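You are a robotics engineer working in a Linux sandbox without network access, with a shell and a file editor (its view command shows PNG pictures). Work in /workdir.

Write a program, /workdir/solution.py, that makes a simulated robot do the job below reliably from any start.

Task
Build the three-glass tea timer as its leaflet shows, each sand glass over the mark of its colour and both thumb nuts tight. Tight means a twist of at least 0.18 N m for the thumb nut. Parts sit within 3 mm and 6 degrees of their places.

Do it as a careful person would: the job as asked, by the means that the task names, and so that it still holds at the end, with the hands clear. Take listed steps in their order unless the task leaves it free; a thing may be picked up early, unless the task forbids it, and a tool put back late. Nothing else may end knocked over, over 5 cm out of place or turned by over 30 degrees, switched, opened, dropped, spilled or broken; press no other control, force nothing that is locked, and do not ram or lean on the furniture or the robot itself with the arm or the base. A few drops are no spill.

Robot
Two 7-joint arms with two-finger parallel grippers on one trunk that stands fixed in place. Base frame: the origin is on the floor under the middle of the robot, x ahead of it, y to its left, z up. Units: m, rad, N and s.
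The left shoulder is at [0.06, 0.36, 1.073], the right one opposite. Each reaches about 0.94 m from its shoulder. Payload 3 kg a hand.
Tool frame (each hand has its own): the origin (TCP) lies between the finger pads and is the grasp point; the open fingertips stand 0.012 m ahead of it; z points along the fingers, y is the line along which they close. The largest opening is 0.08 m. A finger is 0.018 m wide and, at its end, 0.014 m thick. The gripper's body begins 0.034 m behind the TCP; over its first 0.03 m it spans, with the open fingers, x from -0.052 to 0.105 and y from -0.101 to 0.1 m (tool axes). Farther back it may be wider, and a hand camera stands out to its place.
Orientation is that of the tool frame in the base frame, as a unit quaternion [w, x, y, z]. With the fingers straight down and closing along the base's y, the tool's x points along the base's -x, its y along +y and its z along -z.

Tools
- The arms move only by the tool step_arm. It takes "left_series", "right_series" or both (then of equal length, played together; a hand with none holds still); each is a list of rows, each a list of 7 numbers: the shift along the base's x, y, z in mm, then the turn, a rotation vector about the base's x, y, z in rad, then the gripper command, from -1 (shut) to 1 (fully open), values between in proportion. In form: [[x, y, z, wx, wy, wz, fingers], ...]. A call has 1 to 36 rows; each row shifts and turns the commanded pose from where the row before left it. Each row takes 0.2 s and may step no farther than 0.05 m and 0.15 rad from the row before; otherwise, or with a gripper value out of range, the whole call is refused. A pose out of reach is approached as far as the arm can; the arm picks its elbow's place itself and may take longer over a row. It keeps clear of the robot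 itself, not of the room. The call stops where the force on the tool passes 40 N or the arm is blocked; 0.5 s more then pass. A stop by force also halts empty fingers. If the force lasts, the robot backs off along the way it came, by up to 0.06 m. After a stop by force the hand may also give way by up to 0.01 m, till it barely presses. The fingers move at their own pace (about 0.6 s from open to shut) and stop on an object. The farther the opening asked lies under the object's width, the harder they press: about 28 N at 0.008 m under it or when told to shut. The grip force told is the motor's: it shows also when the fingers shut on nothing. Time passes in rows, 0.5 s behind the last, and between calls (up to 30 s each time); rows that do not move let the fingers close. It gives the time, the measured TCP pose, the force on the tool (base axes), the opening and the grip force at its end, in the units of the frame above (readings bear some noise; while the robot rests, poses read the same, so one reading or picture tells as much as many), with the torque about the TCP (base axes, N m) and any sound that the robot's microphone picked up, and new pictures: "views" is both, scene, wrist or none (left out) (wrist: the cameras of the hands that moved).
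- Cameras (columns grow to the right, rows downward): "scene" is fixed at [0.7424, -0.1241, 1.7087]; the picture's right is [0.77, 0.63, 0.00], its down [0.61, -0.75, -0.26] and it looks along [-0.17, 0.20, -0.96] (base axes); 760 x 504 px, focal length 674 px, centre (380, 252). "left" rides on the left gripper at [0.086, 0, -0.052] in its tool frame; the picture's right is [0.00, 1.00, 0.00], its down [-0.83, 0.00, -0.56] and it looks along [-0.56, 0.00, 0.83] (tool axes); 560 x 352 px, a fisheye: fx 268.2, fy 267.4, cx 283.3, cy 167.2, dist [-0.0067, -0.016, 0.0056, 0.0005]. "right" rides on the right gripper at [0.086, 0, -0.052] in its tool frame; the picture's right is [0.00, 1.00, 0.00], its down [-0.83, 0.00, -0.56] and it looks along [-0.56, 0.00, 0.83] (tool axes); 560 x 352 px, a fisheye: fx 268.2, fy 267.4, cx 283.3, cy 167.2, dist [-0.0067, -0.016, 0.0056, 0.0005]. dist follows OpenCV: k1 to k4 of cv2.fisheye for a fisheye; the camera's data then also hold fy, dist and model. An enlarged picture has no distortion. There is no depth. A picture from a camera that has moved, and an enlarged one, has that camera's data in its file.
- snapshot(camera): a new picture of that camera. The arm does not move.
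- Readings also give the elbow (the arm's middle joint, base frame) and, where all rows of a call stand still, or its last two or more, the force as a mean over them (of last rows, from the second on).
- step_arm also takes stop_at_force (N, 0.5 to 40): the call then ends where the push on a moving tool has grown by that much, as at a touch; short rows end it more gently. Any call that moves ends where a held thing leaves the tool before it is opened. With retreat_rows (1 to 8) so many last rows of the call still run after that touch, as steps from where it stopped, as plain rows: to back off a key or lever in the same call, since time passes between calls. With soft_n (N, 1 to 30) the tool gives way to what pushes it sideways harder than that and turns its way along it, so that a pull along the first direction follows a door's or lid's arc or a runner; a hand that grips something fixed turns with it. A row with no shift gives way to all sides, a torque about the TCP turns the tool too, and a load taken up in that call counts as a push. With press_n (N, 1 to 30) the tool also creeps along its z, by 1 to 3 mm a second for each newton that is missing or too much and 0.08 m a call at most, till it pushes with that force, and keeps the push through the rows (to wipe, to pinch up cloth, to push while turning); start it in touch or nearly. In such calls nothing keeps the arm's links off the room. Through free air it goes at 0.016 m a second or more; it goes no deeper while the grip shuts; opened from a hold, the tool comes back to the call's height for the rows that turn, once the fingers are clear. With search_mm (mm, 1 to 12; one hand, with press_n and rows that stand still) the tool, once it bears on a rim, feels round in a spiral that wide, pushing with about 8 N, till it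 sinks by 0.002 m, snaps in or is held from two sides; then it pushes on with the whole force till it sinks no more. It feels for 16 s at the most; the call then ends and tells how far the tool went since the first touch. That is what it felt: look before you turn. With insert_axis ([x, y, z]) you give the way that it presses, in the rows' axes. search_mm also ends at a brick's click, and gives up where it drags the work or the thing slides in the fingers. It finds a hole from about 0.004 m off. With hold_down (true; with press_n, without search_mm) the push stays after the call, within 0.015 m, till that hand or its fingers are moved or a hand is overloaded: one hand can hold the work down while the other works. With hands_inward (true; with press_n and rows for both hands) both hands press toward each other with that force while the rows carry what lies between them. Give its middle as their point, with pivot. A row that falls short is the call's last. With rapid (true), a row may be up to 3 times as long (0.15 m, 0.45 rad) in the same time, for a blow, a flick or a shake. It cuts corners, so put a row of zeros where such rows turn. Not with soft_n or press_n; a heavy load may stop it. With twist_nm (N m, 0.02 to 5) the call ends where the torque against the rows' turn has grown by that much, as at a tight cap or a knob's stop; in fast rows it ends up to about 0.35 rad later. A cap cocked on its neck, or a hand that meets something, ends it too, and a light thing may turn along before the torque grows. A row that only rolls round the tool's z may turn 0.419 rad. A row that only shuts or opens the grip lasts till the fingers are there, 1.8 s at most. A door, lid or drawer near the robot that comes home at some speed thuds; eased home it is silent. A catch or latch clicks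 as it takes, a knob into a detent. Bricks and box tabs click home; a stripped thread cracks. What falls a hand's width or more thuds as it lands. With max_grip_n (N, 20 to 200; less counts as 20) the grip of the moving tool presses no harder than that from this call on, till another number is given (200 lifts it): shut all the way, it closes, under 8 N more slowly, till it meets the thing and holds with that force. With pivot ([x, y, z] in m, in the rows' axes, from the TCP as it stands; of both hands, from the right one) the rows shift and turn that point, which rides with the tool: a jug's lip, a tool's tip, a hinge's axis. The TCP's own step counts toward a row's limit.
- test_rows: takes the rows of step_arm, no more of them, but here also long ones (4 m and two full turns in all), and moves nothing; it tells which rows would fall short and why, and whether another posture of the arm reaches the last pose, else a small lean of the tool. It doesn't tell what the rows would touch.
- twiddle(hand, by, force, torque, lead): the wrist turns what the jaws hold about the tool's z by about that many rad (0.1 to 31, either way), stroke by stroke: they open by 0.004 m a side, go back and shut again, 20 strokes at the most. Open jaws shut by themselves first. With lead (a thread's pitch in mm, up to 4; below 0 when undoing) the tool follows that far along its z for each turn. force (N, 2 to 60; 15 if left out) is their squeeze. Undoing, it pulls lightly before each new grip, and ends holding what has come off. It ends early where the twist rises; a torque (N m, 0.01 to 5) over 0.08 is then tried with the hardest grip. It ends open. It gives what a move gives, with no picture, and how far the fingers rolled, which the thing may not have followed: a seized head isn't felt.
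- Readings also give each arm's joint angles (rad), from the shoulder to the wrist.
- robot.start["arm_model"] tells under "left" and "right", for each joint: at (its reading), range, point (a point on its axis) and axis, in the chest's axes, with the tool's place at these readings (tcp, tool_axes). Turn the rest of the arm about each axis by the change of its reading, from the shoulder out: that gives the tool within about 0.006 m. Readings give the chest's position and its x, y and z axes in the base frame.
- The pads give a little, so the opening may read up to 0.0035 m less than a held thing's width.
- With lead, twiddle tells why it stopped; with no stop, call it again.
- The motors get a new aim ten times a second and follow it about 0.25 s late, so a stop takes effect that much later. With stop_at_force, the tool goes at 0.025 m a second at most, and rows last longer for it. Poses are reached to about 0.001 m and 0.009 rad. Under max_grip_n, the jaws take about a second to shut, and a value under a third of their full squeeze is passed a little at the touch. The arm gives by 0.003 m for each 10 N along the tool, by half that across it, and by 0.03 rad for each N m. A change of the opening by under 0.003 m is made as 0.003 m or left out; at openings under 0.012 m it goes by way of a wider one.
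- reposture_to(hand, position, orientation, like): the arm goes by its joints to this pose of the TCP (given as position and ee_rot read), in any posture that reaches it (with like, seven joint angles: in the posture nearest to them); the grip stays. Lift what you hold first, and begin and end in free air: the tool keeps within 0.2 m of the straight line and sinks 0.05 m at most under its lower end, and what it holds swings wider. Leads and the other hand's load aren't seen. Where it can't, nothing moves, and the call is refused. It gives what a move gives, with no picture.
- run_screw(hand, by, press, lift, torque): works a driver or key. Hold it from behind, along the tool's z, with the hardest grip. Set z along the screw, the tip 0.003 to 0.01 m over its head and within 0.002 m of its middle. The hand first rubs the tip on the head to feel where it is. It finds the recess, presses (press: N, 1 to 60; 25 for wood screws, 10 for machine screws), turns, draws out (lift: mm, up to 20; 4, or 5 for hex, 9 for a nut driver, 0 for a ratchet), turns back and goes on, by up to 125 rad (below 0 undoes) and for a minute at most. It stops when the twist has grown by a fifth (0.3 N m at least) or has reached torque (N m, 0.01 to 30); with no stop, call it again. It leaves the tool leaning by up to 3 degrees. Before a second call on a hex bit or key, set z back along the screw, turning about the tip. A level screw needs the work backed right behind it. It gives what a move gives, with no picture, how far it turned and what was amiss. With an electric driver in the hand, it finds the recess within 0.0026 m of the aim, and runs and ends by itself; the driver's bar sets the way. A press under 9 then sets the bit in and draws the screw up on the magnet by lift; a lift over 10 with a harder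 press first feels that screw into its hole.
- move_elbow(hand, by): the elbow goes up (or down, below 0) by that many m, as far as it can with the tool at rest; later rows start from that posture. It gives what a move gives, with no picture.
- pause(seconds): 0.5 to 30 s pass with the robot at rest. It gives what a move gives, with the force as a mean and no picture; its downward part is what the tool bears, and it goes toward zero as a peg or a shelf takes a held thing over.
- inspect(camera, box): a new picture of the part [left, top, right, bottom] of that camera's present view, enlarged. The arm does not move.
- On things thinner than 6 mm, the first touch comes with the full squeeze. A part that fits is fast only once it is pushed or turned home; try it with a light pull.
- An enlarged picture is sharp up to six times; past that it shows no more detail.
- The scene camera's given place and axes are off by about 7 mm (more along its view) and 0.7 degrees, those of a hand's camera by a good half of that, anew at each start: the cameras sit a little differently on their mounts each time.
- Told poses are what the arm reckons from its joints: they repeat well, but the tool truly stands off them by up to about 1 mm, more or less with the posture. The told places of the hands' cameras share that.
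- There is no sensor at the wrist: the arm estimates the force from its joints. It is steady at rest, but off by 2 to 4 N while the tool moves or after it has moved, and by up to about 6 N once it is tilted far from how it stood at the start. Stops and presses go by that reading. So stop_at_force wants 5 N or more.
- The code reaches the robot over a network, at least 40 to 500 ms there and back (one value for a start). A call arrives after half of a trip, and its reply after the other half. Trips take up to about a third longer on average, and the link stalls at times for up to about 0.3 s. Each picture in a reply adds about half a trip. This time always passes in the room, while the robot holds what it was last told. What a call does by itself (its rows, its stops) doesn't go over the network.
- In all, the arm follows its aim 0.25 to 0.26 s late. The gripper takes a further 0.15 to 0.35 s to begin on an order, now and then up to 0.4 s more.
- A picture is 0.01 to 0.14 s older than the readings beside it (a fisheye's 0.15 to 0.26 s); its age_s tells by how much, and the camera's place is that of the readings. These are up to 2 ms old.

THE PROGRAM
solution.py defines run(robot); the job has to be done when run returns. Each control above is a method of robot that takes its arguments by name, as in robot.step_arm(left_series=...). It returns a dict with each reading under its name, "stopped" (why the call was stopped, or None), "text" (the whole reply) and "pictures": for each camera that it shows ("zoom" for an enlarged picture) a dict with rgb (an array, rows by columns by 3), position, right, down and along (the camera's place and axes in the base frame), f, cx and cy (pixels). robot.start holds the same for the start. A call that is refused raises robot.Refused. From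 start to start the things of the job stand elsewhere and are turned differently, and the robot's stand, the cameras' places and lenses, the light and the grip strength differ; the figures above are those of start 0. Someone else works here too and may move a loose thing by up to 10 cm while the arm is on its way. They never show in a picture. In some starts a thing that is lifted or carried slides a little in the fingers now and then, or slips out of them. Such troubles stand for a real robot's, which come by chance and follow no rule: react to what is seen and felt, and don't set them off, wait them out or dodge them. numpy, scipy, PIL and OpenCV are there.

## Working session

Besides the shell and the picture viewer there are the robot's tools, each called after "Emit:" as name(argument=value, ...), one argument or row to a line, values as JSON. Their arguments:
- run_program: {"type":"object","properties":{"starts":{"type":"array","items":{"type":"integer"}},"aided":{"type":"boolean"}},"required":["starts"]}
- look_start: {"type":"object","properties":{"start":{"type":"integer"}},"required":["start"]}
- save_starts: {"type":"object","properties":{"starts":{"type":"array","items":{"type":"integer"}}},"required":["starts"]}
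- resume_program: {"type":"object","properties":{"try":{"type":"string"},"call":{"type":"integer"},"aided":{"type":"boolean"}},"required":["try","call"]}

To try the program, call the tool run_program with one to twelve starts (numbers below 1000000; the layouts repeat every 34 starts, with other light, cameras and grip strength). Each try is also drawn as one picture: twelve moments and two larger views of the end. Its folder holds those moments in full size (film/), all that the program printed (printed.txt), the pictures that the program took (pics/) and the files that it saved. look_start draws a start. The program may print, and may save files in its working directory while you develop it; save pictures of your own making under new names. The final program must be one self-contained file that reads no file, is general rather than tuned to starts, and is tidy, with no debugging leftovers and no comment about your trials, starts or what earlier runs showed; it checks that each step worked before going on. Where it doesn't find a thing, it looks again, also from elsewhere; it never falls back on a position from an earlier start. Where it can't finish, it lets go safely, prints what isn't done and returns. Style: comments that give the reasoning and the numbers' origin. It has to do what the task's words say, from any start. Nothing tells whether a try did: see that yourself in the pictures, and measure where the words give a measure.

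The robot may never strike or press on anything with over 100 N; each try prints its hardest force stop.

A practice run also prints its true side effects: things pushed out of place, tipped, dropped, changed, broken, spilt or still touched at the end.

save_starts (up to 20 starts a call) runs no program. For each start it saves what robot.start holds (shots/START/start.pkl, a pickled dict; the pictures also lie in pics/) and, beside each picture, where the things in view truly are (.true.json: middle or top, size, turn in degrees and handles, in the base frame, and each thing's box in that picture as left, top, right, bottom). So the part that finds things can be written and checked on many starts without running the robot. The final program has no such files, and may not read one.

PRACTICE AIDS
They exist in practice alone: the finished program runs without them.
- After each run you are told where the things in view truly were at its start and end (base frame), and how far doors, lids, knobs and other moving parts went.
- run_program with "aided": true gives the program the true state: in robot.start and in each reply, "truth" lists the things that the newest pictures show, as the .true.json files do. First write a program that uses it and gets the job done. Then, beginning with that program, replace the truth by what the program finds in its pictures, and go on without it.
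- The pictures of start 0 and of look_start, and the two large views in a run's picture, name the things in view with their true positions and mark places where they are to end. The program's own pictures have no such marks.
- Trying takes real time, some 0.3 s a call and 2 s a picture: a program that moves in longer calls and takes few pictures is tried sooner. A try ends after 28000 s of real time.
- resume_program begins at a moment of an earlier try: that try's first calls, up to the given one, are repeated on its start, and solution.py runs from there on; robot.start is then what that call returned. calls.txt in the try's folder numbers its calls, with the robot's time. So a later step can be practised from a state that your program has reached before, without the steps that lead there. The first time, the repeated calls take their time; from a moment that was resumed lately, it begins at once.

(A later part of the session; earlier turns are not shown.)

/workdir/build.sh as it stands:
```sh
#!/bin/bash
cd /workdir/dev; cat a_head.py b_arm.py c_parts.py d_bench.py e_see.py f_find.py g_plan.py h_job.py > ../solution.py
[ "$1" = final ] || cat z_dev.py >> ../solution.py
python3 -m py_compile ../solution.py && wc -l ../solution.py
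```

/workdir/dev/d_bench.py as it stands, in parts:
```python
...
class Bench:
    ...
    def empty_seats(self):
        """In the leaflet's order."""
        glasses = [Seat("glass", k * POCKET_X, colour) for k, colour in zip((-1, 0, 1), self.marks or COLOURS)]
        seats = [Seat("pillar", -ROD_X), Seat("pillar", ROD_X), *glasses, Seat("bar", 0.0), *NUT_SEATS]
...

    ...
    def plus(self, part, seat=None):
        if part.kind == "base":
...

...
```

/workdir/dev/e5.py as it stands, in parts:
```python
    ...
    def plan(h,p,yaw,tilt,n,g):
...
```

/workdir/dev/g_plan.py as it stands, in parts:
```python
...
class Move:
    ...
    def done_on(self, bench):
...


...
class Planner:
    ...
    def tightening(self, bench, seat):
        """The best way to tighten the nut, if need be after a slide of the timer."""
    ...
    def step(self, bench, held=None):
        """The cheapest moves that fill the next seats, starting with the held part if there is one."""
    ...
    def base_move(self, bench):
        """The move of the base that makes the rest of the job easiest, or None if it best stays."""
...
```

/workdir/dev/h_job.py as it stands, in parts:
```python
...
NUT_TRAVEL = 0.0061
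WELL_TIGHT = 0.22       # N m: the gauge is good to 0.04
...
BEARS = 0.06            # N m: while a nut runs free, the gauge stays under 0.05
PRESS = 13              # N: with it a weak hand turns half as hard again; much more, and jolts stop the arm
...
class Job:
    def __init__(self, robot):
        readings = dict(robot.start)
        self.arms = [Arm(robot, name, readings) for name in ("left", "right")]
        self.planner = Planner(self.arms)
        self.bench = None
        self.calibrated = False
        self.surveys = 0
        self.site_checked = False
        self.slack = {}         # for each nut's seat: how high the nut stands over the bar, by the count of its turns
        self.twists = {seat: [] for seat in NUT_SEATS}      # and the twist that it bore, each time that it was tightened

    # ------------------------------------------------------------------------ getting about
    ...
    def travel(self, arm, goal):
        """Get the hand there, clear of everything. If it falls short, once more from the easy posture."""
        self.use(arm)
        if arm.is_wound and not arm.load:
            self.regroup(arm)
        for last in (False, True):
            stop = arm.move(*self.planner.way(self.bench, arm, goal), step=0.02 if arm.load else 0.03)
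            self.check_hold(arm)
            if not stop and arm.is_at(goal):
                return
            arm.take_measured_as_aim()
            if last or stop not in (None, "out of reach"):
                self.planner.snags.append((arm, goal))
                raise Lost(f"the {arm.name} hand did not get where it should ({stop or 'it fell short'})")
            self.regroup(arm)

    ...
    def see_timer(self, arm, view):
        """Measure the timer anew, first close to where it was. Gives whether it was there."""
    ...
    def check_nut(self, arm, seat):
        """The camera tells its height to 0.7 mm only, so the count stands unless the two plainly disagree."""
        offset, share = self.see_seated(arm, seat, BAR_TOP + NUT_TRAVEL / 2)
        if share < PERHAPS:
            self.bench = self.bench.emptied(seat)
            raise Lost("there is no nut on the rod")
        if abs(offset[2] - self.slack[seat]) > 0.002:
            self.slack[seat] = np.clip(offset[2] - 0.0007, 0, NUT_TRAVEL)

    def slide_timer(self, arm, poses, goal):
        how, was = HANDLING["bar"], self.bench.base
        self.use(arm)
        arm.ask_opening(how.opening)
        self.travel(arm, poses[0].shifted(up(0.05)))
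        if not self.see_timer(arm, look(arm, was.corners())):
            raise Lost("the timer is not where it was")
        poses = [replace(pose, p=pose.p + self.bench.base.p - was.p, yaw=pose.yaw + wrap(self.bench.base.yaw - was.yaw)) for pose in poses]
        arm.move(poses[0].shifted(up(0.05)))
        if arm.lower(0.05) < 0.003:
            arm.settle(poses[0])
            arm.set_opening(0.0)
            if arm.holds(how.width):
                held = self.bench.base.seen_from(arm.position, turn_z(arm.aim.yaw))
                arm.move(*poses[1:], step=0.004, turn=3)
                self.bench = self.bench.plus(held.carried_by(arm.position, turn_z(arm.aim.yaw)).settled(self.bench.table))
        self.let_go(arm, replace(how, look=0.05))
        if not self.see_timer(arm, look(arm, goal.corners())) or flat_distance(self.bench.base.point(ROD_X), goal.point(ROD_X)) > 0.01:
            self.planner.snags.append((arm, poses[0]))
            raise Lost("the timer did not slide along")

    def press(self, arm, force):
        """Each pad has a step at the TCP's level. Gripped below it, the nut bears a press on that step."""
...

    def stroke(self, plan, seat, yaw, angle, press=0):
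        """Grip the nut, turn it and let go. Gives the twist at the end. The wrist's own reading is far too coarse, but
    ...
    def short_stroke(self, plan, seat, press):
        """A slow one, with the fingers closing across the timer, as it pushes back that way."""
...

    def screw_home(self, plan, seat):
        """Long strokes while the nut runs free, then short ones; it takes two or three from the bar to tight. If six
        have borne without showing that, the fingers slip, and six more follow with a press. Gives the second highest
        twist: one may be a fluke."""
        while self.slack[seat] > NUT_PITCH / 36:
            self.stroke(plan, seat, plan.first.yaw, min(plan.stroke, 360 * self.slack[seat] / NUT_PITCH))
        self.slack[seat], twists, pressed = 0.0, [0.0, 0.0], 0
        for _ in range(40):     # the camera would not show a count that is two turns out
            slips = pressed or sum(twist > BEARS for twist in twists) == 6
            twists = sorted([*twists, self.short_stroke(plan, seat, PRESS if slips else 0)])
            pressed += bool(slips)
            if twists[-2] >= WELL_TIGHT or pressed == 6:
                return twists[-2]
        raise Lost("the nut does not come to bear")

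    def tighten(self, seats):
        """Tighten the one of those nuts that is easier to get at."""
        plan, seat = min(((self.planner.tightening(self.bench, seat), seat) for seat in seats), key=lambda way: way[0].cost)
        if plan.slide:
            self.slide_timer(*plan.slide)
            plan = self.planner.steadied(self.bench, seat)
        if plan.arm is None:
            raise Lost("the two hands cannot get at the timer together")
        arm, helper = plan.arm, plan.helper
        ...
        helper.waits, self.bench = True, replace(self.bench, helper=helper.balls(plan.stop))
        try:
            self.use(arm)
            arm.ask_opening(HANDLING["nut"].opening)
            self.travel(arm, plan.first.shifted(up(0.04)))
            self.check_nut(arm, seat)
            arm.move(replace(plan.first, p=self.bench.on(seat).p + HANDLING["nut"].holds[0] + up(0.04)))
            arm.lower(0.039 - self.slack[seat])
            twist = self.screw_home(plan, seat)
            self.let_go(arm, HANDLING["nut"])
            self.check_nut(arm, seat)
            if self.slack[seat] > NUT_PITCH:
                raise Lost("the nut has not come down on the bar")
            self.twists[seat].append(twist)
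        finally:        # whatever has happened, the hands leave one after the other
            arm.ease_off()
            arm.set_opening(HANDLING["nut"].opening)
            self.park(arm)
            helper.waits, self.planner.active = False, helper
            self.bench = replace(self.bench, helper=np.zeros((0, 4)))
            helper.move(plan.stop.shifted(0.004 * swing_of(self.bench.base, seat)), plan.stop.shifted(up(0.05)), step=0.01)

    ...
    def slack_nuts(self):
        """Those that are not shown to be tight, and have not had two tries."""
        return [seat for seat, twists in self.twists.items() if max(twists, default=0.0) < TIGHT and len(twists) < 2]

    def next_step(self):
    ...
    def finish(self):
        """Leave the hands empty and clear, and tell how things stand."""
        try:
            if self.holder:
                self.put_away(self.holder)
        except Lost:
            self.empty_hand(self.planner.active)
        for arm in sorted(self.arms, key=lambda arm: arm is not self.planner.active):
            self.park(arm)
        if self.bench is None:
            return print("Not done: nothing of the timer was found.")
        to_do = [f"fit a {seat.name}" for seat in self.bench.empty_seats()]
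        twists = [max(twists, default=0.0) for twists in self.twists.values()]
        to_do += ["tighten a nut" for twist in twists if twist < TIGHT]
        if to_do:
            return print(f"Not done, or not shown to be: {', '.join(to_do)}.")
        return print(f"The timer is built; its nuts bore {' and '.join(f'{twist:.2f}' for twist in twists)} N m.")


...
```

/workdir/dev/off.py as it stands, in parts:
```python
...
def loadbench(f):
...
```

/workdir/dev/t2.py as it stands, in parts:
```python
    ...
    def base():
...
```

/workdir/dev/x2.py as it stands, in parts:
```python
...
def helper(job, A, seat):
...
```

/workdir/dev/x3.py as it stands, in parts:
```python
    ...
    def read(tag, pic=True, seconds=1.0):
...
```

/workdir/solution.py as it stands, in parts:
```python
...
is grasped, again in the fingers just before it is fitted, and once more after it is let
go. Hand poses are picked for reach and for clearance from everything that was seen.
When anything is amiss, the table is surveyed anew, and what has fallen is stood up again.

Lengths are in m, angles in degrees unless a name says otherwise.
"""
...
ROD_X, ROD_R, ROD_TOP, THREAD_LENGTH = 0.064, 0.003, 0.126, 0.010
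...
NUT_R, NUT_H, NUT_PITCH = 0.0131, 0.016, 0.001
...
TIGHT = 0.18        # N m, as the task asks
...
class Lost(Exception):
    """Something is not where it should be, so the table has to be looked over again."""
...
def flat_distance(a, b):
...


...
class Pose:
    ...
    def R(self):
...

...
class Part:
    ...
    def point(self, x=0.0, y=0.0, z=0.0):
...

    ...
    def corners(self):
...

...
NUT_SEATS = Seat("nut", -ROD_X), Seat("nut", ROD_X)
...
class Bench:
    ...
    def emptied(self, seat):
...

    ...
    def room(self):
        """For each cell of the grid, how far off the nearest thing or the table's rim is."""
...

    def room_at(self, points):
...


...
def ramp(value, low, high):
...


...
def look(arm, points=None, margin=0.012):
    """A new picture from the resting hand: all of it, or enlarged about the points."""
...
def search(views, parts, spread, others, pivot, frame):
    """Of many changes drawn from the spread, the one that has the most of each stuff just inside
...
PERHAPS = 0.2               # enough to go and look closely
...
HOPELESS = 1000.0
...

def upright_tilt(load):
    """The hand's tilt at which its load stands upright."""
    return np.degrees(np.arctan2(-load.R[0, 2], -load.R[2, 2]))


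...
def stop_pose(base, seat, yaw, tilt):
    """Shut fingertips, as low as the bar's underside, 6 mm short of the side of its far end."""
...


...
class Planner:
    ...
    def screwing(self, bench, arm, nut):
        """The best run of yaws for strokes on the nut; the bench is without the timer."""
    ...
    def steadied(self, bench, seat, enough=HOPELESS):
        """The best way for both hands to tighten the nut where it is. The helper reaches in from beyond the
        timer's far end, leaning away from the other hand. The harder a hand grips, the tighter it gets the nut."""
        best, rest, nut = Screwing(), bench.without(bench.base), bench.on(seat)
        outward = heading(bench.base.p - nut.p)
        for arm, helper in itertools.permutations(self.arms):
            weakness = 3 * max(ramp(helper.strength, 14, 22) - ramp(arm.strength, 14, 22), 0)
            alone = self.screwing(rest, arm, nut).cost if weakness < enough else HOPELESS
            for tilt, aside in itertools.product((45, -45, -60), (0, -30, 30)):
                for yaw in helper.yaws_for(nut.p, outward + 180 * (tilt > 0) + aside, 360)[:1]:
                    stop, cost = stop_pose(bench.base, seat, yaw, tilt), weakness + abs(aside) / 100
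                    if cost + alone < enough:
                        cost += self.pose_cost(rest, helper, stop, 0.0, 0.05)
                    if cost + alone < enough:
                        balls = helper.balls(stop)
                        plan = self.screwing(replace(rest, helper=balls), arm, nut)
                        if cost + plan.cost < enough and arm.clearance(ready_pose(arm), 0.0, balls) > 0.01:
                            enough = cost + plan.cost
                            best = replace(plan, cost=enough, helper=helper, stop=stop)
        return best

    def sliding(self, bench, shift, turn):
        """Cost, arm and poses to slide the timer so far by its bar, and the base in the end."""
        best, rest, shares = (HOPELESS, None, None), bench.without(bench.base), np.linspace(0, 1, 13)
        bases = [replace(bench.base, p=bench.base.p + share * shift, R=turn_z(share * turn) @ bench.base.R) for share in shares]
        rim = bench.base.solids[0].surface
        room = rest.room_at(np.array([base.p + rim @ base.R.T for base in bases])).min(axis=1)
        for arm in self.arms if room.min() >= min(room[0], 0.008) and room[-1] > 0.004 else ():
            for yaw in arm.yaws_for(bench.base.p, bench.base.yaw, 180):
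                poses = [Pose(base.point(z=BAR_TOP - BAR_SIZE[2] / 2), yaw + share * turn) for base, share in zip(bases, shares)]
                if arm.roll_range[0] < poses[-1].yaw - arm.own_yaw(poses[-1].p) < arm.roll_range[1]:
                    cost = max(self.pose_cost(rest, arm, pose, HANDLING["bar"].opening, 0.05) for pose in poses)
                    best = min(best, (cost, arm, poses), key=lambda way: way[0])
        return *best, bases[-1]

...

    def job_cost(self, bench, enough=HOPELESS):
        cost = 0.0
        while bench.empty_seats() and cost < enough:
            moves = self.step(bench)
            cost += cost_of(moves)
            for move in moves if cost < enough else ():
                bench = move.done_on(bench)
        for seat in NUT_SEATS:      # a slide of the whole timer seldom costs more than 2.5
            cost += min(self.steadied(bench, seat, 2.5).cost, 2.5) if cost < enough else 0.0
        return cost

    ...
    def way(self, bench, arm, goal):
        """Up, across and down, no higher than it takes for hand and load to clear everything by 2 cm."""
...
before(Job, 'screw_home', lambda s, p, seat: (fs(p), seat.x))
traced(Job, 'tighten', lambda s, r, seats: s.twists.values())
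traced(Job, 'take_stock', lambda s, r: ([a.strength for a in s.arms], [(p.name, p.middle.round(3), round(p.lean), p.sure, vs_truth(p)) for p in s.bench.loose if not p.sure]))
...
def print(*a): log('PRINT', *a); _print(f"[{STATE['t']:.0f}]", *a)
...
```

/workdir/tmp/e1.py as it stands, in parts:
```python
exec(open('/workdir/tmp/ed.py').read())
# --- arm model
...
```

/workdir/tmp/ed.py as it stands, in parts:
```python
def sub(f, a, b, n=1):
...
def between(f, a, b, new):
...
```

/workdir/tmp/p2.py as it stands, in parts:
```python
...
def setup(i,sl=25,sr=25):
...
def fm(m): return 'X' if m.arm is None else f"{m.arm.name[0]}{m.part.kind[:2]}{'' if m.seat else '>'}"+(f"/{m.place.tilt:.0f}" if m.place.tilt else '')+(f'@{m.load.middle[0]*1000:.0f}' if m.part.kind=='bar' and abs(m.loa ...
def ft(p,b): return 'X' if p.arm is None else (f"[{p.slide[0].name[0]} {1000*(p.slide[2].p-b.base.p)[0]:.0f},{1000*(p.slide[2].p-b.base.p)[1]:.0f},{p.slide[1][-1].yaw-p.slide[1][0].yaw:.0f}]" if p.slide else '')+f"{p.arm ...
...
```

```bash
cd /workdir; mkdir -p old/dev_ctx8 && cp dev/*.py old/dev_ctx8/; cat tmp/ed.py; python3 - <<'E'
exec(open('/workdir/tmp/ed.py').read())
# near the trunk
sub(G,'''def upright_tilt(load):''','''def cramp_cost(base):
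    """Near the trunk both arms are folded up, and one gets in the other's way."""
    return 5 * ramp(-base.p[0], -0.5, -0.4)


def upright_tilt(load):''')
sub(G,'''            weakness = 3 * max(ramp(helper.strength, 14, 22) - ramp(arm.strength, 14, 22), 0)
            alone = self.screwing(rest, arm, nut).cost if weakness < enough else HOPELESS
''','''            handicap = 3 * max(ramp(helper.strength, 14, 22) - ramp(arm.strength, 14, 22), 0) + cramp_cost(bench.base)
            alone = self.screwing(rest, arm, nut).cost if handicap < enough else HOPELESS
''')
sub(G,'''stop_pose(bench.base, seat, yaw, tilt), weakness + abs(aside) / 100''','''stop_pose(bench.base, seat, yaw, tilt), handicap + abs(aside) / 100''')
sub(G,'''    def job_cost(self, bench, enough=HOPELESS):
        cost = 0.0
''','''    def job_cost(self, bench, enough=HOPELESS):
        cost = cramp_cost(bench.base)
''')
# slides
sub(G,'''        room = rest.room_at(np.array([base.p + rim @ base.R.T for base in bases])).min(axis=1)
        for arm in self.arms if room.min() >= min(room[0], 0.008) and room[-1] > 0.004 else ():
''','''        room = rest.room_at(np.array([base.p + rim @ base.R.T for base in bases]))
        # Each point of it keeps 8 mm of room, or 4 if the timer stands in a tighter place, or what it has.
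        free = np.all(room >= np.minimum(room[0], np.clip(room[0].min(), 0.004, 0.008))) and room[-1].min() > 0.004
        for arm in self.arms if free else ():
''')
sub(H,'''        if not self.see_timer(arm, look(arm, goal.corners())) or flat_distance(self.bench.base.point(ROD_X), goal.point(ROD_X)) > 0.01:
''','''        # Dragged by its loose bar, the timer leans, so its foot may stay up to 2 cm behind.
        if not self.see_timer(arm, look(arm, goal.corners())) or flat_distance(self.bench.base.point(ROD_X), goal.point(ROD_X)) > 0.025:
''')
sub(H,'''                self.planner.snags.append((arm, goal))
                raise Lost(f"the {arm.name} hand did not get''','''                self.planner.snags += [(each, goal if each is arm else each.aim) for each in self.arms]     # the other may be in its way
                raise Lost(f"the {arm.name} hand did not get''')
# tightening
sub(H,'''        self.twists = {seat: [] for seat in NUT_SEATS}      # and the twist that it bore, each time that it was tightened
''','''        self.twists = {seat: [] for seat in NUT_SEATS}      # the twists that it has borne in short strokes,
        self.rounds = {seat: 0 for seat in NUT_SEATS}       # and how often it has been tightened
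''')
sub(H,'''by the count of its turns
''','''by the count of its turns,
''')
between(H,'''    def screw_home(self, plan, seat):''','''    def tighten(self, seats):''','''    def twist_borne(self, seat):
        """The second highest: one may be a fluke."""
        return sorted([0.0, 0.0, *self.twists[seat]])[-2]

    def screw_home(self, plan, seat):
        """Long strokes while the nut runs free, then short ones; it takes two or three from the bar to tight. If four
        more have not shown that, the fingers slip, and up to six follow with a press."""
        while self.slack[seat] > NUT_PITCH / 36:
            self.stroke(plan, seat, plan.first.yaw, min(plan.stroke, 360 * self.slack[seat] / NUT_PITCH))
        self.slack[seat], twists, pressed = 0.0, self.twists[seat], 0
        for _ in range(40):     # the camera would not show a count that is two turns out
            slips = sum(twist > BEARS for twist in twists[:-4]) >= 2
            twists.append(self.short_stroke(plan, seat, PRESS if slips else 0))
            pressed += slips
            if self.twist_borne(seat) >= WELL_TIGHT or pressed == 6:
                return
        raise Lost("the nut does not come to bear")

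''')
sub(H,'''            twist = self.screw_home(plan, seat)
''','''            self.screw_home(plan, seat)
''')
sub(H,'''                raise Lost("the nut has not come down on the bar")
            self.twists[seat].append(twist)
''','''                raise Lost("the nut has not come down on the bar")
            self.rounds[seat] += 1
''')
sub(H,'''        if share < PERHAPS:
            self.bench = self.bench.emptied(seat)
            raise Lost("there is no nut on the rod")
        if abs(offset[2] - self.slack[seat]) > 0.002:
            self.slack[seat] = np.clip(offset[2] - 0.0007, 0, NUT_TRAVEL)
''','''        if share < PERHAPS:
            self.bench, self.twists[seat], self.rounds[seat] = self.bench.emptied(seat), [], 0
            raise Lost("there is no nut on the rod")
        if abs(offset[2] - self.slack[seat]) > 0.002:
            self.slack[seat] = np.clip(offset[2] - 0.0007, 0, NUT_TRAVEL)
        if self.slack[seat] > NUT_PITCH:        # then what it has borne was not the bar's push
            self.twists[seat] = []
''')
sub(H,'''        """Those that are not shown to be tight, and have not had two tries."""
        return [seat for seat, twists in self.twists.items() if max(twists, default=0.0) < TIGHT and len(twists) < 2]
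''','''        """Those that have had no round yet, or one that did not show them to be tight."""
        return [seat for seat in NUT_SEATS if self.rounds[seat] < (2 if self.twist_borne(seat) < TIGHT else 1)]
''')
sub(H,'''        twists = [max(twists, default=0.0) for twists in self.twists.values()]
        to_do += ["tighten a nut" for twist in twists if twist < TIGHT]
''','''        twists = [self.twist_borne(seat) for seat in NUT_SEATS]
        to_do += [f"tighten a nut (it bore {twist:.2f} N m)" for twist in twists if twist < TIGHT]
''')
sub(A,'''go. Hand poses are picked for reach and for clearance from everything that was seen.
When anything''','''go. Hand poses are picked for reach and for clearance from everything that was seen.
The nuts take both hands: one turns, the other stops the timer from turning along and
gauges the twist by the push that it feels.
When anything''')
sub(Z,"lambda s, r, seats: s.twists.values())","lambda s, r, seats: [s.twist_borne(k) for k in NUT_SEATS])")
E
./build.sh final; sed -n '/def screw_home/,/def tighten/p' dev/h_job.py; python3 -m pyflakes solution.py 2>&1 | head; python3 - <<'E'
import re,ast
src=open('/workdir/solution.py').read(); t=ast.parse(src)
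names=set()
for n in ast.walk(t):
    if isinstance(n,(ast.FunctionDef,ast.ClassDef)): names.add(n.name)
    if isinstance(n,ast.Name) and isinstance(n.ctx,ast.Store): names.add(n.id)
    if isinstance(n,ast.Attribute) and isinstance(n.ctx,ast.Store): names.add(n.attr)
print([n for n in names if len(re.findall(r'\b'+n+r'\b',src))<2])
print(max(len(l) for l in src.splitlines()), sum(len(l)>140 for l in src.splitlines()))
print([l for l in src.splitlines() if re.search(r'\b(trial|start \d|earlier run|tries|debug|TODO|truth)\b',l)])
E
```

```text
def sub(f, a, b, n=1):
    f='/workdir/'+f
    s=open(f).read(); assert s.count(a)>=1, (f,a); assert n!=1 or s.count(a)==1, (f,a,s.count(a)); open(f,'w').write(s.replace(a,b))
def between(f, a, b, new):
    f='/workdir/'+f
    s=open(f).read(); i=s.index(a); j=s.index(b,i); open(f,'w').write(s[:i]+new+s[j:])
A,B,C,D,E,F,G,H,Z=[f'dev/{m}.py' for m in ['a_head','b_arm','c_parts','d_bench','e_see','f_find','g_plan','h_job','z_dev']]
2213 ../solution.py
    def screw_home(self, plan, seat):
        """Long strokes while the nut runs free, then short ones; it takes two or three from the bar to tight. If four
        more have not shown that, the fingers slip, and up to six follow with a press."""
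        while self.slack[seat] > NUT_PITCH / 36:
            self.stroke(plan, seat, plan.first.yaw, min(plan.stroke, 360 * self.slack[seat] / NUT_PITCH))
        self.slack[seat], twists, pressed = 0.0, self.twists[seat], 0
        for _ in range(40):     # the camera would not show a count that is two turns out
            slips = sum(twist > BEARS for twist in twists[:-4]) >= 2
            twists.append(self.short_stroke(plan, seat, PRESS if slips else 0))
            pressed += slips
            if self.twist_borne(seat) >= WELL_TIGHT or pressed == 6:
                return
        raise Lost("the nut does not come to bear")

    def tighten(self, seats):
python3.13: No module named pyflakes
['__getitem__']
149 6
[]
```

```bash
cd /workdir; cat > tmp/b34.py <<'E'
exec(open('/workdir/tmp/p2.py').read().split("if __name__")[0])
for f in sys.argv[1:]:
    pl,_=setup(33,17,20); V,b=loadbench(f'/workdir/runs/{f}/survey1.pkl'); t=time.time()
    m=pl.base_move(b); o=f'{f} {time.time()-t:.0f}s '
    if m: o+=fm(m)+f'({m.target.p[0]:.2f},{m.target.p[1]:.2f},{m.target.yaw:.0f}) '; b=m.done_on(b)
    while b.empty_seats():
        m=pl.step(b)[0]; o+=fm(m)+' '
        if m.arm is None: break
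        b=m.done_on(b); pl.active=m.arm
    todo=list(NUT_SEATS); t=time.time()
    while todo:
        p,seat=min(((pl.tightening(b,s),s) for s in todo),key=lambda x:x[0].cost); todo.remove(seat); o+='| '+ft(p,b)+' '
        if p.slide: b=b.plus(p.slide[2])
    print(o,f'{time.time()-t:.0f}s',flush=True)
E
export OMP_NUM_THREADS=1 OPENBLAS_NUM_THREADS=1
timeout 200 python3 tmp/b34.py 034_start33 026_start3 022_start22 018_start5 018_start7 018_start10 018_start13 > tmp/o1.txt 2>&1 & timeout 200 python3 tmp/sim.py 0 2 8 12 16 26 > tmp/o2.txt 2>&1; wait; cat tmp/o1.txt tmp/o2.txt
```

```text
034_start33 37s lba>(0.63,0.10,150) lpi rpi rgl rgl rgl rba rnu rnu | l:1.9w210t45 | [l -80,-40,-90]r:2.4w255t45  16s
026_start3 23s lba>(0.56,0.06,30) lpi lpi/12:0.7 lgl lgl lgl lba rnu rnu | r:0.3w270t45 | [l 0,0,-120]r:2.0w270t45  19s
022_start22 49s lba>(0.73,0.06,120) rpi/-28:1.5 rpi/-44:2.8 lgl lgl lgl lba lnu lnu | l:1.6w270t45 | [l 0,-40,-30]r:1.8w270t45  5s
Traceback (most recent call last):
  File "/workdir/tmp/b34.py", line 3, in <module>
    pl,_=setup(33,17,20); V,b=loadbench(f'/workdir/runs/{f}/survey1.pkl'); t=time.time()
                              ~~~~~~~~~^^^^^^^^^^^^^^^^^^^^^^^^^^^^^^^^^^
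  File "<string>", line 75, in loadbench
KeyError: 'on_table'
 0 t 656 rep 11 | l 0.385 /tighten/screw_home [0.32 0.39 1.27] q3 0.89 w 0.38 | r 0.379
 2 t 711 rep 12 | l 0.383 | r 0.394 /park [-0.14 -0.39  1.33] q3 -0.12 w 0.38
 8 t 754 rep 18 | l 0.399 /tighten/screw_home [0.32 0.4  1.27] q3 0.94 w 0.38 | r 0.423 /pick:nut/park [-0.14 -0.42  1.32] q3 -0.19 w 0.39
12 t 786 rep 19 | l 0.371 | r 0.397 /tighten/park [-0.14 -0.4   1.33] q3 -0.13 w 0.38
```

Emit:
run_program(
  starts=[1020,1022,1025,1026,1027,1028,1030,1032,1033,1036,1042,1053],
  aided=false,
)

```text
start 1020: the program ran to its end; ended at 1352 s after 866 calls; force stops 1, the hardest at 40 N; side effects: none; picture: runs/035_start1020/film.png
truly, at the start (base frame, m): timer base middle [0.623, 0.018, 0.793], turned -87.0 degrees; green sand glass middle [0.46, -0.039, 0.787], turned 0.0 degrees; yellow sand glass middle [0.328, -0.038, 0.787], turned 0.0 degrees; red sand glass middle [0.394, -0.039, 0.787], turned 0.0 degrees; timer pillar middle [0.768, 0.149, 0.787], turned 16.0 degrees; timer pillar middle [0.835, 0.168, 0.787], turned 16.0 degrees; timer top bar middle [0.441, 0.078, 0.751], turned -8.0 degrees; thumb nut middle [0.587, 0.211, 0.738], turned 86.0 degrees; thumb nut middle [0.523, -0.06, 0.738], turned -147.0 degrees; leaflet middle [0.592, 0.36, 0.863], turned 5.0 degrees; peg board middle [0.801, 0.159, 0.747], turned 16.0 degrees; ribbed rest middle [0.441, 0.078, 0.738], turned -8.0 degrees; sand glass rack middle [0.394, -0.039, 0.738], turned 0.0 degrees; small tea syrup bottle middle [0.92, 0.102, 0.79], turned 0.0 degrees
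truly, at the end (base frame, m): timer base middle [0.622, 0.016, 0.793], turned -94.0 degrees; green sand glass middle [0.624, 0.048, 0.793], turned -32.0 degrees; yellow sand glass middle [0.621, 0.016, 0.793], turned -61.0 degrees; red sand glass middle [0.62, -0.016, 0.793], turned 28.0 degrees; timer pillar middle [0.618, -0.048, 0.793], turned -17.0 degrees; timer pillar middle [0.626, 0.08, 0.793], turned 5.0 degrees; timer top bar middle [0.621, 0.016, 0.843], turned 87.0 degrees; thumb nut middle [0.618, -0.047, 0.856], turned 91.0 degrees; thumb nut middle [0.626, 0.08, 0.856], turned -68.0 degrees
Looking again: the yellow glass is not in its seat.
Looking again: the nut is not where it was.
The timer is built; its nuts bore 0.24 and 0.22 N m.

start 1022: the program ran to its end; ended at 1014 s after 658 calls; force stops 0; side effects: none; picture: runs/035_start1022/film.png
truly, at the start (base frame, m): timer base middle [0.62, -0.054, 0.793], turned -44.0 degrees; green sand glass middle [0.448, -0.073, 0.787], turned 7.0 degrees; yellow sand glass middle [0.317, -0.089, 0.787], turned 7.0 degrees; red sand glass middle [0.382, -0.081, 0.787], turned 7.0 degrees; timer pillar middle [0.719, 0.079, 0.787], turned 1.0 degrees; timer pillar middle [0.789, 0.081, 0.787], turned 1.0 degrees; timer top bar middle [0.44, 0.055, 0.751], turned -22.0 degrees; thumb nut middle [0.497, 0.137, 0.738], turned 99.0 degrees; thumb nut middle [0.585, 0.059, 0.738], turned 39.0 degrees; leaflet middle [0.622, 0.351, 0.863], turned -2.0 degrees; ribbed rest middle [0.44, 0.055, 0.738], turned -22.0 degrees; sand glass rack middle [0.382, -0.081, 0.738], turned 7.0 degrees; peg board middle [0.754, 0.08, 0.747], turned 1.0 degrees
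truly, at the end (base frame, m): timer base middle [0.622, -0.058, 0.793], turned -55.0 degrees; green sand glass middle [0.604, -0.031, 0.793], turned -4.0 degrees; yellow sand glass middle [0.622, -0.057, 0.793], turned -19.0 degrees; red sand glass middle [0.64, -0.084, 0.793], turned 27.0 degrees; timer pillar middle [0.658, -0.11, 0.793], turned -22.0 degrees; timer pillar middle [0.585, -0.005, 0.793], turned -23.0 degrees; timer top bar middle [0.622, -0.057, 0.843], turned -55.0 degrees; thumb nut middle [0.585, -0.005, 0.856], turned 78.0 degrees; thumb nut middle [0.658, -0.11, 0.856], turned 89.0 degrees
Looking again: the nut is not where it was.
The timer is built; its nuts bore 0.23 and 0.22 N m.

start 1025: the program ran to its end; ended at 1612 s after 868 calls; force stops 5, the hardest at 40 N; side effects: none; picture: runs/035_start1025/film.png
truly, at the start (base frame, m): timer base middle [0.619, 0.095, 0.793], turned 103.0 degrees; green sand glass middle [0.507, -0.017, 0.787], turned 1.0 degrees; yellow sand glass middle [0.375, -0.018, 0.787], turned 1.0 degrees; red sand glass middle [0.441, -0.017, 0.787], turned 1.0 degrees; timer pillar middle [0.722, 0.056, 0.787], turned 4.0 degrees; timer pillar middle [0.792, 0.061, 0.787], turned 4.0 degrees; timer top bar middle [0.473, 0.152, 0.751], turned 12.0 degrees; thumb nut middle [0.85, 0.242, 0.738], turned 13.0 degrees; thumb nut middle [0.769, -0.042, 0.738], turned -32.0 degrees; leaflet middle [0.562, 0.354, 0.863], turned 9.0 degrees; ribbed rest middle [0.473, 0.152, 0.738], turned 12.0 degrees; sand glass rack middle [0.441, -0.017, 0.738], turned 1.0 degrees; peg board middle [0.757, 0.059, 0.747], turned 4.0 degrees
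truly, at the end (base frame, m): timer base middle [0.622, 0.095, 0.793], turned 99.0 degrees; green sand glass middle [0.626, 0.063, 0.793], turned -35.0 degrees; yellow sand glass middle [0.621, 0.095, 0.793], turned -22.0 degrees; red sand glass middle [0.617, 0.127, 0.793], turned -22.0 degrees; timer pillar middle [0.631, 0.032, 0.793], turned 0.0 degrees; timer pillar middle [0.611, 0.158, 0.793], turned 56.0 degrees; timer top bar middle [0.622, 0.095, 0.843], turned -81.0 degrees; thumb nut middle [0.631, 0.032, 0.856], turned -98.0 degrees; thumb nut middle [0.612, 0.159, 0.856], turned 45.0 degrees
The timer is built; its nuts bore 0.27 and 0.22 N m.

start 1026: the program ran to its end; ended at 1201 s after 775 calls; force stops 0; side effects: none; picture: runs/035_start1026/film.png
truly, at the start (base frame, m): timer base middle [0.608, 0.136, 0.793], turned 15.0 degrees; green sand glass middle [0.528, -0.019, 0.787], turned 2.0 degrees; yellow sand glass middle [0.396, -0.024, 0.787], turned 2.0 degrees; red sand glass middle [0.462, -0.022, 0.787], turned 2.0 degrees; timer pillar middle [0.795, 0.094, 0.787], turned 33.0 degrees; timer pillar middle [0.854, 0.132, 0.787], turned 33.0 degrees; timer top bar middle [0.394, 0.116, 0.751], turned 22.0 degrees; thumb nut middle [0.824, 0.002, 0.738], turned -69.0 degrees; thumb nut middle [0.697, -0.019, 0.738], turned 164.0 degrees; leaflet middle [0.615, 0.378, 0.863], turned 3.0 degrees; sand glass rack middle [0.462, -0.022, 0.738], turned 2.0 degrees; ribbed rest middle [0.394, 0.116, 0.738], turned 22.0 degrees
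truly, at the end (base frame, m): timer base middle [0.608, 0.133, 0.793], turned 100.0 degrees; green sand glass middle [0.614, 0.102, 0.793], turned 101.0 degrees; yellow sand glass middle [0.609, 0.133, 0.793], turned 102.0 degrees; red sand glass middle [0.603, 0.165, 0.793], turned 132.0 degrees; timer pillar middle [0.619, 0.07, 0.793], turned 92.0 degrees; timer pillar middle [0.596, 0.196, 0.793], turned 148.0 degrees; timer top bar middle [0.608, 0.133, 0.843], turned 101.0 degrees; thumb nut middle [0.62, 0.071, 0.856], turned -147.0 degrees; thumb nut middle [0.596, 0.196, 0.856], turned -129.0 degrees
The timer is built; its nuts bore 0.25 and 0.23 N m.

start 1027: the program ran to its end; ended at 1410 s after 859 calls; force stops 3, the hardest at 40 N; side effects: none; picture: runs/035_start1027/film.png
truly, at the start (base frame, m): timer base middle [0.613, 0.114, 0.793], turned 166.0 degrees; green sand glass middle [0.511, -0.001, 0.787], turned -9.0 degrees; yellow sand glass middle [0.38, 0.02, 0.787], turned -9.0 degrees; red sand glass middle [0.446, 0.009, 0.787], turned -9.0 degrees; timer pillar middle [0.779, 0.085, 0.787], turned -21.0 degrees; timer pillar middle [0.845, 0.061, 0.787], turned -21.0 degrees; timer top bar middle [0.408, 0.204, 0.751], turned -19.0 degrees; thumb nut middle [0.637, 0.23, 0.738], turned 100.0 degrees; thumb nut middle [0.76, 0.214, 0.738], turned 164.0 degrees; leaflet middle [0.602, 0.448, 0.863], turned -15.0 degrees; ribbed rest middle [0.408, 0.204, 0.738], turned -19.0 degrees; sand glass rack middle [0.446, 0.009, 0.738], turned -9.0 degrees
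truly, at the end (base frame, m): timer base middle [0.614, 0.106, 0.793], turned 102.0 degrees; green sand glass middle [0.621, 0.074, 0.793], turned -56.0 degrees; yellow sand glass middle [0.614, 0.105, 0.793], turned -56.0 degrees; red sand glass middle [0.608, 0.137, 0.793], turned -57.0 degrees; timer pillar middle [0.601, 0.168, 0.793], turned -67.0 degrees; timer pillar middle [0.627, 0.043, 0.793], turned -69.0 degrees; timer top bar middle [0.614, 0.105, 0.843], turned -78.0 degrees; thumb nut middle [0.601, 0.168, 0.856], turned -43.0 degrees; thumb nut middle [0.627, 0.043, 0.856], turned 63.0 degrees
The timer is built; its nuts bore 0.21 and 0.19 N m.

start 1028: the program ran to its end; ended at 1415 s after 952 calls; force stops 8, the hardest at 40 N; side effects: none; picture: runs/035_start1028/film.png
truly, at the start (base frame, m): timer base middle [0.563, 0.066, 0.793], turned -110.0 degrees; green sand glass middle [0.442, -0.041, 0.787], turned -11.0 degrees; yellow sand glass middle [0.313, -0.016, 0.787], turned -11.0 degrees; red sand glass middle [0.377, -0.028, 0.787], turned -11.0 degrees; timer pillar middle [0.738, 0.094, 0.787], turned 11.0 degrees; timer pillar middle [0.807, 0.107, 0.787], turned 11.0 degrees; timer top bar middle [0.368, 0.139, 0.751], turned -7.0 degrees; thumb nut middle [0.65, 0.013, 0.738], turned -108.0 degrees; thumb nut middle [0.624, 0.19, 0.738], turned -71.0 degrees; leaflet middle [0.549, 0.341, 0.863], turned 5.0 degrees; sand glass rack middle [0.377, -0.028, 0.738], turned -11.0 degrees; ribbed rest middle [0.368, 0.139, 0.738], turned -7.0 degrees; peg board middle [0.773, 0.101, 0.747], turned 11.0 degrees
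truly, at the end (base frame, m): timer base middle [0.549, 0.025, 0.793], turned -68.0 degrees; green sand glass middle [0.537, 0.055, 0.793], turned -62.0 degrees; yellow sand glass middle [0.549, 0.025, 0.793], turned -3.0 degrees; red sand glass middle [0.56, -0.005, 0.793], turned -2.0 degrees; timer pillar middle [0.525, 0.085, 0.793], turned -8.0 degrees; timer pillar middle [0.573, -0.034, 0.793], turned -9.0 degrees; timer top bar middle [0.549, 0.025, 0.843], turned -68.0 degrees; thumb nut middle [0.572, -0.034, 0.856], turned -59.0 degrees; thumb nut middle [0.525, 0.085, 0.856], turned 154.0 degrees; leaflet middle [0.549, 0.341, 0.863], turned 5.0 degrees
Not done, or not shown to be: tighten a nut (it bore 0.15 N m).

start 1030: the program ran to its end; ended at 1432 s after 875 calls; force stops 3, the hardest at 40 N; side effects: none; picture: runs/035_start1030/film.png
truly, at the start (base frame, m): timer base middle [0.619, 0.005, 0.793], turned 106.0 degrees; green sand glass middle [0.442, -0.089, 0.787], turned -4.0 degrees; yellow sand glass middle [0.311, -0.08, 0.787], turned -4.0 degrees; red sand glass middle [0.377, -0.084, 0.787], turned -4.0 degrees; timer pillar middle [0.718, -0.066, 0.787], turned -16.0 degrees; timer pillar middle [0.785, -0.084, 0.787], turned -16.0 degrees; timer top bar middle [0.437, 0.097, 0.751], turned 28.0 degrees; thumb nut middle [0.534, -0.06, 0.738], turned 165.0 degrees; thumb nut middle [0.746, 0.144, 0.738], turned -170.0 degrees; leaflet middle [0.605, 0.309, 0.863], turned 1.0 degrees; sand glass rack middle [0.377, -0.084, 0.738], turned -4.0 degrees; peg board middle [0.752, -0.075, 0.747], turned -16.0 degrees; ribbed rest middle [0.437, 0.097, 0.738], turned 28.0 degrees; small tea syrup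 bottle middle [0.92, 0.052, 0.79], turned 0.0 degrees
truly, at the end (base frame, m): timer base middle [0.623, 0.002, 0.793], turned 103.0 degrees; green sand glass middle [0.63, -0.03, 0.793], turned 54.0 degrees; yellow sand glass middle [0.623, 0.002, 0.793], turned 39.0 degrees; red sand glass middle [0.616, 0.033, 0.793], turned 39.0 degrees; timer pillar middle [0.608, 0.064, 0.793], turned -17.0 degrees; timer pillar middle [0.638, -0.06, 0.793], turned -4.0 degrees; timer top bar middle [0.623, 0.002, 0.843], turned 104.0 degrees; thumb nut middle [0.638, -0.061, 0.856], turned 99.0 degrees; thumb nut middle [0.608, 0.064, 0.856], turned -160.0 degrees
The timer is built; its nuts bore 0.23 and 0.20 N m.

start 1032: the program ran to its end; ended at 1352 s after 816 calls; force stops 0; side effects: none; picture: runs/035_start1032/film.png
truly, at the start (base frame, m): timer base middle [0.788, -0.013, 0.793], turned 99.0 degrees; green sand glass middle [0.627, 0.223, 0.787], turned -82.0 degrees; yellow sand glass middle [0.609, 0.354, 0.787], turned -82.0 degrees; red sand glass middle [0.618, 0.288, 0.787], turned -82.0 degrees; timer pillar middle [0.677, -0.027, 0.787], turned -109.0 degrees; timer pillar middle [0.654, -0.093, 0.787], turned -109.0 degrees; timer top bar middle [0.735, 0.267, 0.751], turned -98.0 degrees; thumb nut middle [0.686, 0.042, 0.738], turned 120.0 degrees; thumb nut middle [0.632, -0.226, 0.738], turned 46.0 degrees; sand glass rack middle [0.618, 0.288, 0.738], turned -82.0 degrees; small hibiscus syrup bottle middle [0.662, -0.3, 0.79], turned -90.0 degrees; ribbed rest middle [0.735, 0.267, 0.738], turned -98.0 degrees; small tea syrup bottle middle [0.752, -0.22, 0.79], turned -90.0 degrees; small mint syrup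 bottle middle [0.792, -0.3, 0.79], turned -90.0 degrees; peg board middle [0.665, -0.06, 0.747], turned -109.0 degrees
truly, at the end (base frame, m): timer base middle [0.599, 0.047, 0.793], turned 86.0 degrees; green sand glass middle [0.596, 0.014, 0.793], turned 169.0 degrees; yellow sand glass middle [0.598, 0.046, 0.793], turned -161.0 degrees; red sand glass middle [0.6, 0.078, 0.793], turned -101.0 degrees; timer pillar middle [0.603, 0.11, 0.793], turned -173.0 degrees; timer pillar middle [0.594, -0.017, 0.793], turned -128.0 degrees; timer top bar middle [0.598, 0.047, 0.843], turned -93.0 degrees; thumb nut middle [0.603, 0.111, 0.856], turned -102.0 degrees; thumb nut middle [0.594, -0.017, 0.856], turned 133.0 degrees
Looking again: the nut is not in the fingers.
The timer is built; its nuts bore 0.23 and 0.18 N m.

start 1033: the program ran to its end; ended at 1455 s after 983 calls; force stops 5, the hardest at 40 N; side effects: none; picture: runs/035_start1033/film.png
truly, at the start (base frame, m): timer base middle [0.641, 0.002, 0.793], turned -68.0 degrees; green sand glass middle [0.491, -0.084, 0.787], turned -1.0 degrees; yellow sand glass middle [0.359, -0.082, 0.787], turned -1.0 degrees; red sand glass middle [0.425, -0.083, 0.787], turned -1.0 degrees; timer pillar middle [0.753, -0.028, 0.787], turned -15.0 degrees; timer pillar middle [0.82, -0.047, 0.787], turned -15.0 degrees; timer top bar middle [0.43, 0.076, 0.751], turned 21.0 degrees; thumb nut middle [0.63, 0.136, 0.738], turned -73.0 degrees; thumb nut middle [0.735, 0.144, 0.738], turned 154.0 degrees; leaflet middle [0.662, 0.307, 0.863], turned -6.0 degrees; ribbed rest middle [0.43, 0.076, 0.738], turned 21.0 degrees; sand glass rack middle [0.425, -0.083, 0.738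], turned -1.0 degrees
truly, at the end (base frame, m): timer base middle [0.644, 0.002, 0.793], turned -77.0 degrees; green sand glass middle [0.638, 0.033, 0.793], turned 41.0 degrees; yellow sand glass middle [0.644, 0.002, 0.793], turned 71.0 degrees; red sand glass middle [0.651, -0.029, 0.793], turned 56.0 degrees; timer pillar middle [0.631, 0.064, 0.793], turned 27.0 degrees; timer pillar middle [0.658, -0.06, 0.793], turned -48.0 degrees; timer top bar middle [0.645, 0.003, 0.843], turned 103.0 degrees; thumb nut middle [0.658, -0.06, 0.856], turned -98.0 degrees; thumb nut middle [0.631, 0.065, 0.856], turned 54.0 degrees
Not done, or not shown to be: tighten a nut (it bore 0.17 N m).

start 1036: the program crashed; ended at 90 s after 59 calls; force stops 0; side effects: none; picture: runs/035_start1036/film.png
truly, at the start (base frame, m): timer base middle [0.405, 0.186, 0.793], turned -178.0 degrees; green sand glass middle [0.504, 0.026, 0.787], turned 5.0 degrees; yellow sand glass middle [0.372, 0.014, 0.787], turned 5.0 degrees; red sand glass middle [0.438, 0.02, 0.787], turned 5.0 degrees; timer pillar middle [0.812, 0.043, 0.787], turned 32.0 degrees; timer pillar middle [0.872, 0.08, 0.787], turned 32.0 degrees; timer top bar middle [0.444, 0.101, 0.751], turned -8.0 degrees; thumb nut middle [0.663, 0.161, 0.738], turned -161.0 degrees; thumb nut middle [0.707, 0.088, 0.738], turned -120.0 degrees; leaflet middle [0.691, 0.396, 0.863], turned -20.0 degrees; sand glass rack middle [0.438, 0.02, 0.738], turned 5.0 degrees; ribbed rest middle [0.444, 0.101, 0.738], turned -8.0 degrees
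truly, at the end (base frame, m): timer base middle [0.405, 0.186, 0.793], turned -178.0 degrees; green sand glass middle [0.504, 0.026, 0.787], turned 5.0 degrees; yellow sand glass middle [0.372, 0.014, 0.787], turned 5.0 degrees; red sand glass middle [0.438, 0.02, 0.787], turned 5.0 degrees; timer pillar middle [0.812, 0.043, 0.787], turned 32.0 degrees; timer pillar middle [0.872, 0.08, 0.787], turned 32.0 degrees; timer top bar middle [0.444, 0.101, 0.751], turned -8.0 degrees; thumb nut middle [0.663, 0.161, 0.738], turned -161.0 degrees; thumb nut middle [0.707, 0.088, 0.738], turned -120.0 degrees; ribbed rest middle [0.444, 0.101, 0.738], turned -8.0 degrees; sand glass rack middle [0.438, 0.02, 0.738], turned 5.0 degrees; peg board middle [0.842, 0.061, 0.747], turned 32.0 degrees; leaflet middle [0.691, 0.396, 0.863], turned -20.0 degrees; small tea syrup bottle middle [0.97, 0.152, 0.79], turned 0.0 degrees
Traceback (most recent call last):
  File "solution.py", line 2212, in run
    job.work()
    ~~~~~~~~^^
  File "solution.py", line 2184, in work
    self.next_step()
    ~~~~~~~~~~~~~~^^
  File "solution.py", line 2158, in next_step
    self.site_checked, move = True, self.planner.base_move(self.bench)
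                                    ~~~~~~~~~~~~~~~~~~~~~~^^^^^^^^^^^^
  File "solution.py", line 1611, in base_move
    cost = move.cost + self.job_cost(move.done_on(bench), least - move.cost) if move.cost < least else HOPELESS
                       ~~~~~~~~~~~~~^^^^^^^^^^^^^^^^^^^^^^^^^^^^^^^^^^^^^^^^
  File "solution.py", line 1599, in job_cost
    bench = move.done_on(bench)
  File "solution.py", line 1413, in done_on
    return bench.without(self.part).plus(self.target.settled(bench.table), self.seat)
           ~~~~~~~~~~~~~^^^^^^^^^^^
  File "solution.py", line 694, in without
    if part.kind == "base":
       ^^^^^^^^^
AttributeError: 'NoneType' object has no attribute 'kind'

start 1042: the program ran to its end; ended at 1271 s after 689 calls; force stops 0; side effects: none; picture: runs/035_start1042/film.png
truly, at the start (base frame, m): timer base middle [0.765, 0.065, 0.793], turned -168.0 degrees; green sand glass middle [0.548, -0.089, 0.787], turned -4.0 degrees; yellow sand glass middle [0.416, -0.08, 0.787], turned -4.0 degrees; red sand glass middle [0.482, -0.085, 0.787], turned -4.0 degrees; timer pillar middle [0.841, -0.043, 0.787], turned -23.0 degrees; timer pillar middle [0.905, -0.07, 0.787], turned -23.0 degrees; timer top bar middle [0.467, 0.081, 0.751], turned -32.0 degrees; thumb nut middle [0.608, 0.044, 0.738], turned 84.0 degrees; thumb nut middle [0.69, -0.052, 0.738], turned -54.0 degrees; sand glass rack middle [0.482, -0.085, 0.738], turned -4.0 degrees; ribbed rest middle [0.467, 0.081, 0.738], turned -32.0 degrees; leaflet middle [0.741, 0.287, 0.863], turned 2.0 degrees
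truly, at the end (base frame, m): timer base middle [0.725, 0.019, 0.793], turned 88.0 degrees; green sand glass middle [0.723, -0.013, 0.793], turned -38.0 degrees; yellow sand glass middle [0.724, 0.019, 0.793], turned -40.0 degrees; red sand glass middle [0.727, 0.051, 0.793], turned -23.0 degrees; timer pillar middle [0.727, 0.083, 0.793], turned -96.0 degrees; timer pillar middle [0.722, -0.044, 0.793], turned -114.0 degrees; timer top bar middle [0.725, 0.02, 0.843], turned -92.0 degrees; thumb nut middle [0.722, -0.045, 0.856], turned -20.0 degrees; thumb nut middle [0.727, 0.083, 0.856], turned -178.0 degrees
The timer is built; its nuts bore 0.24 and 0.27 N m.

start 1053: the program ran to its end; ended at 1323 s after 800 calls; force stops 0; side effects: none; picture: runs/035_start1053/film.png
truly, at the start (base frame, m): timer base middle [0.787, 0.08, 0.793], turned 157.0 degrees; green sand glass middle [0.529, -0.098, 0.787], turned -8.0 degrees; yellow sand glass middle [0.398, -0.08, 0.787], turned -8.0 degrees; red sand glass middle [0.464, -0.089, 0.787], turned -8.0 degrees; timer pillar middle [0.683, -0.02, 0.787], turned -3.0 degrees; timer pillar middle [0.753, -0.023, 0.787], turned -3.0 degrees; timer top bar middle [0.442, 0.082, 0.751], turned 0.0 degrees; thumb nut middle [0.618, 0.012, 0.738], turned 34.0 degrees; thumb nut middle [0.717, -0.09, 0.738], turned 66.0 degrees; leaflet middle [0.641, 0.283, 0.863], turned -7.0 degrees; sand glass rack middle [0.464, -0.089, 0.738], turned -8.0 degrees; ribbed rest middle [0.442, 0.082, 0.738], turned 0.0 degrees; peg board middle [0.718, -0.022, 0.747], turned -3.0 degrees
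truly, at the end (base frame, m): timer base middle [0.628, 0.099, 0.793], turned -156.0 degrees; green sand glass middle [0.657, 0.111, 0.793], turned 62.0 degrees; yellow sand glass middle [0.628, 0.098, 0.793], turned 61.0 degrees; red sand glass middle [0.598, 0.086, 0.793], turned 61.0 degrees; timer pillar middle [0.686, 0.124, 0.793], turned 81.0 degrees; timer pillar middle [0.57, 0.073, 0.793], turned 97.0 degrees; timer top bar middle [0.627, 0.099, 0.843], turned 24.0 degrees; thumb nut middle [0.569, 0.073, 0.856], turned 129.0 degrees; thumb nut middle [0.686, 0.125, 0.856], turned 139.0 degrees
Looking again: the nut is not where it was.
The timer is built; its nuts bore 0.23 and 0.23 N m.
```

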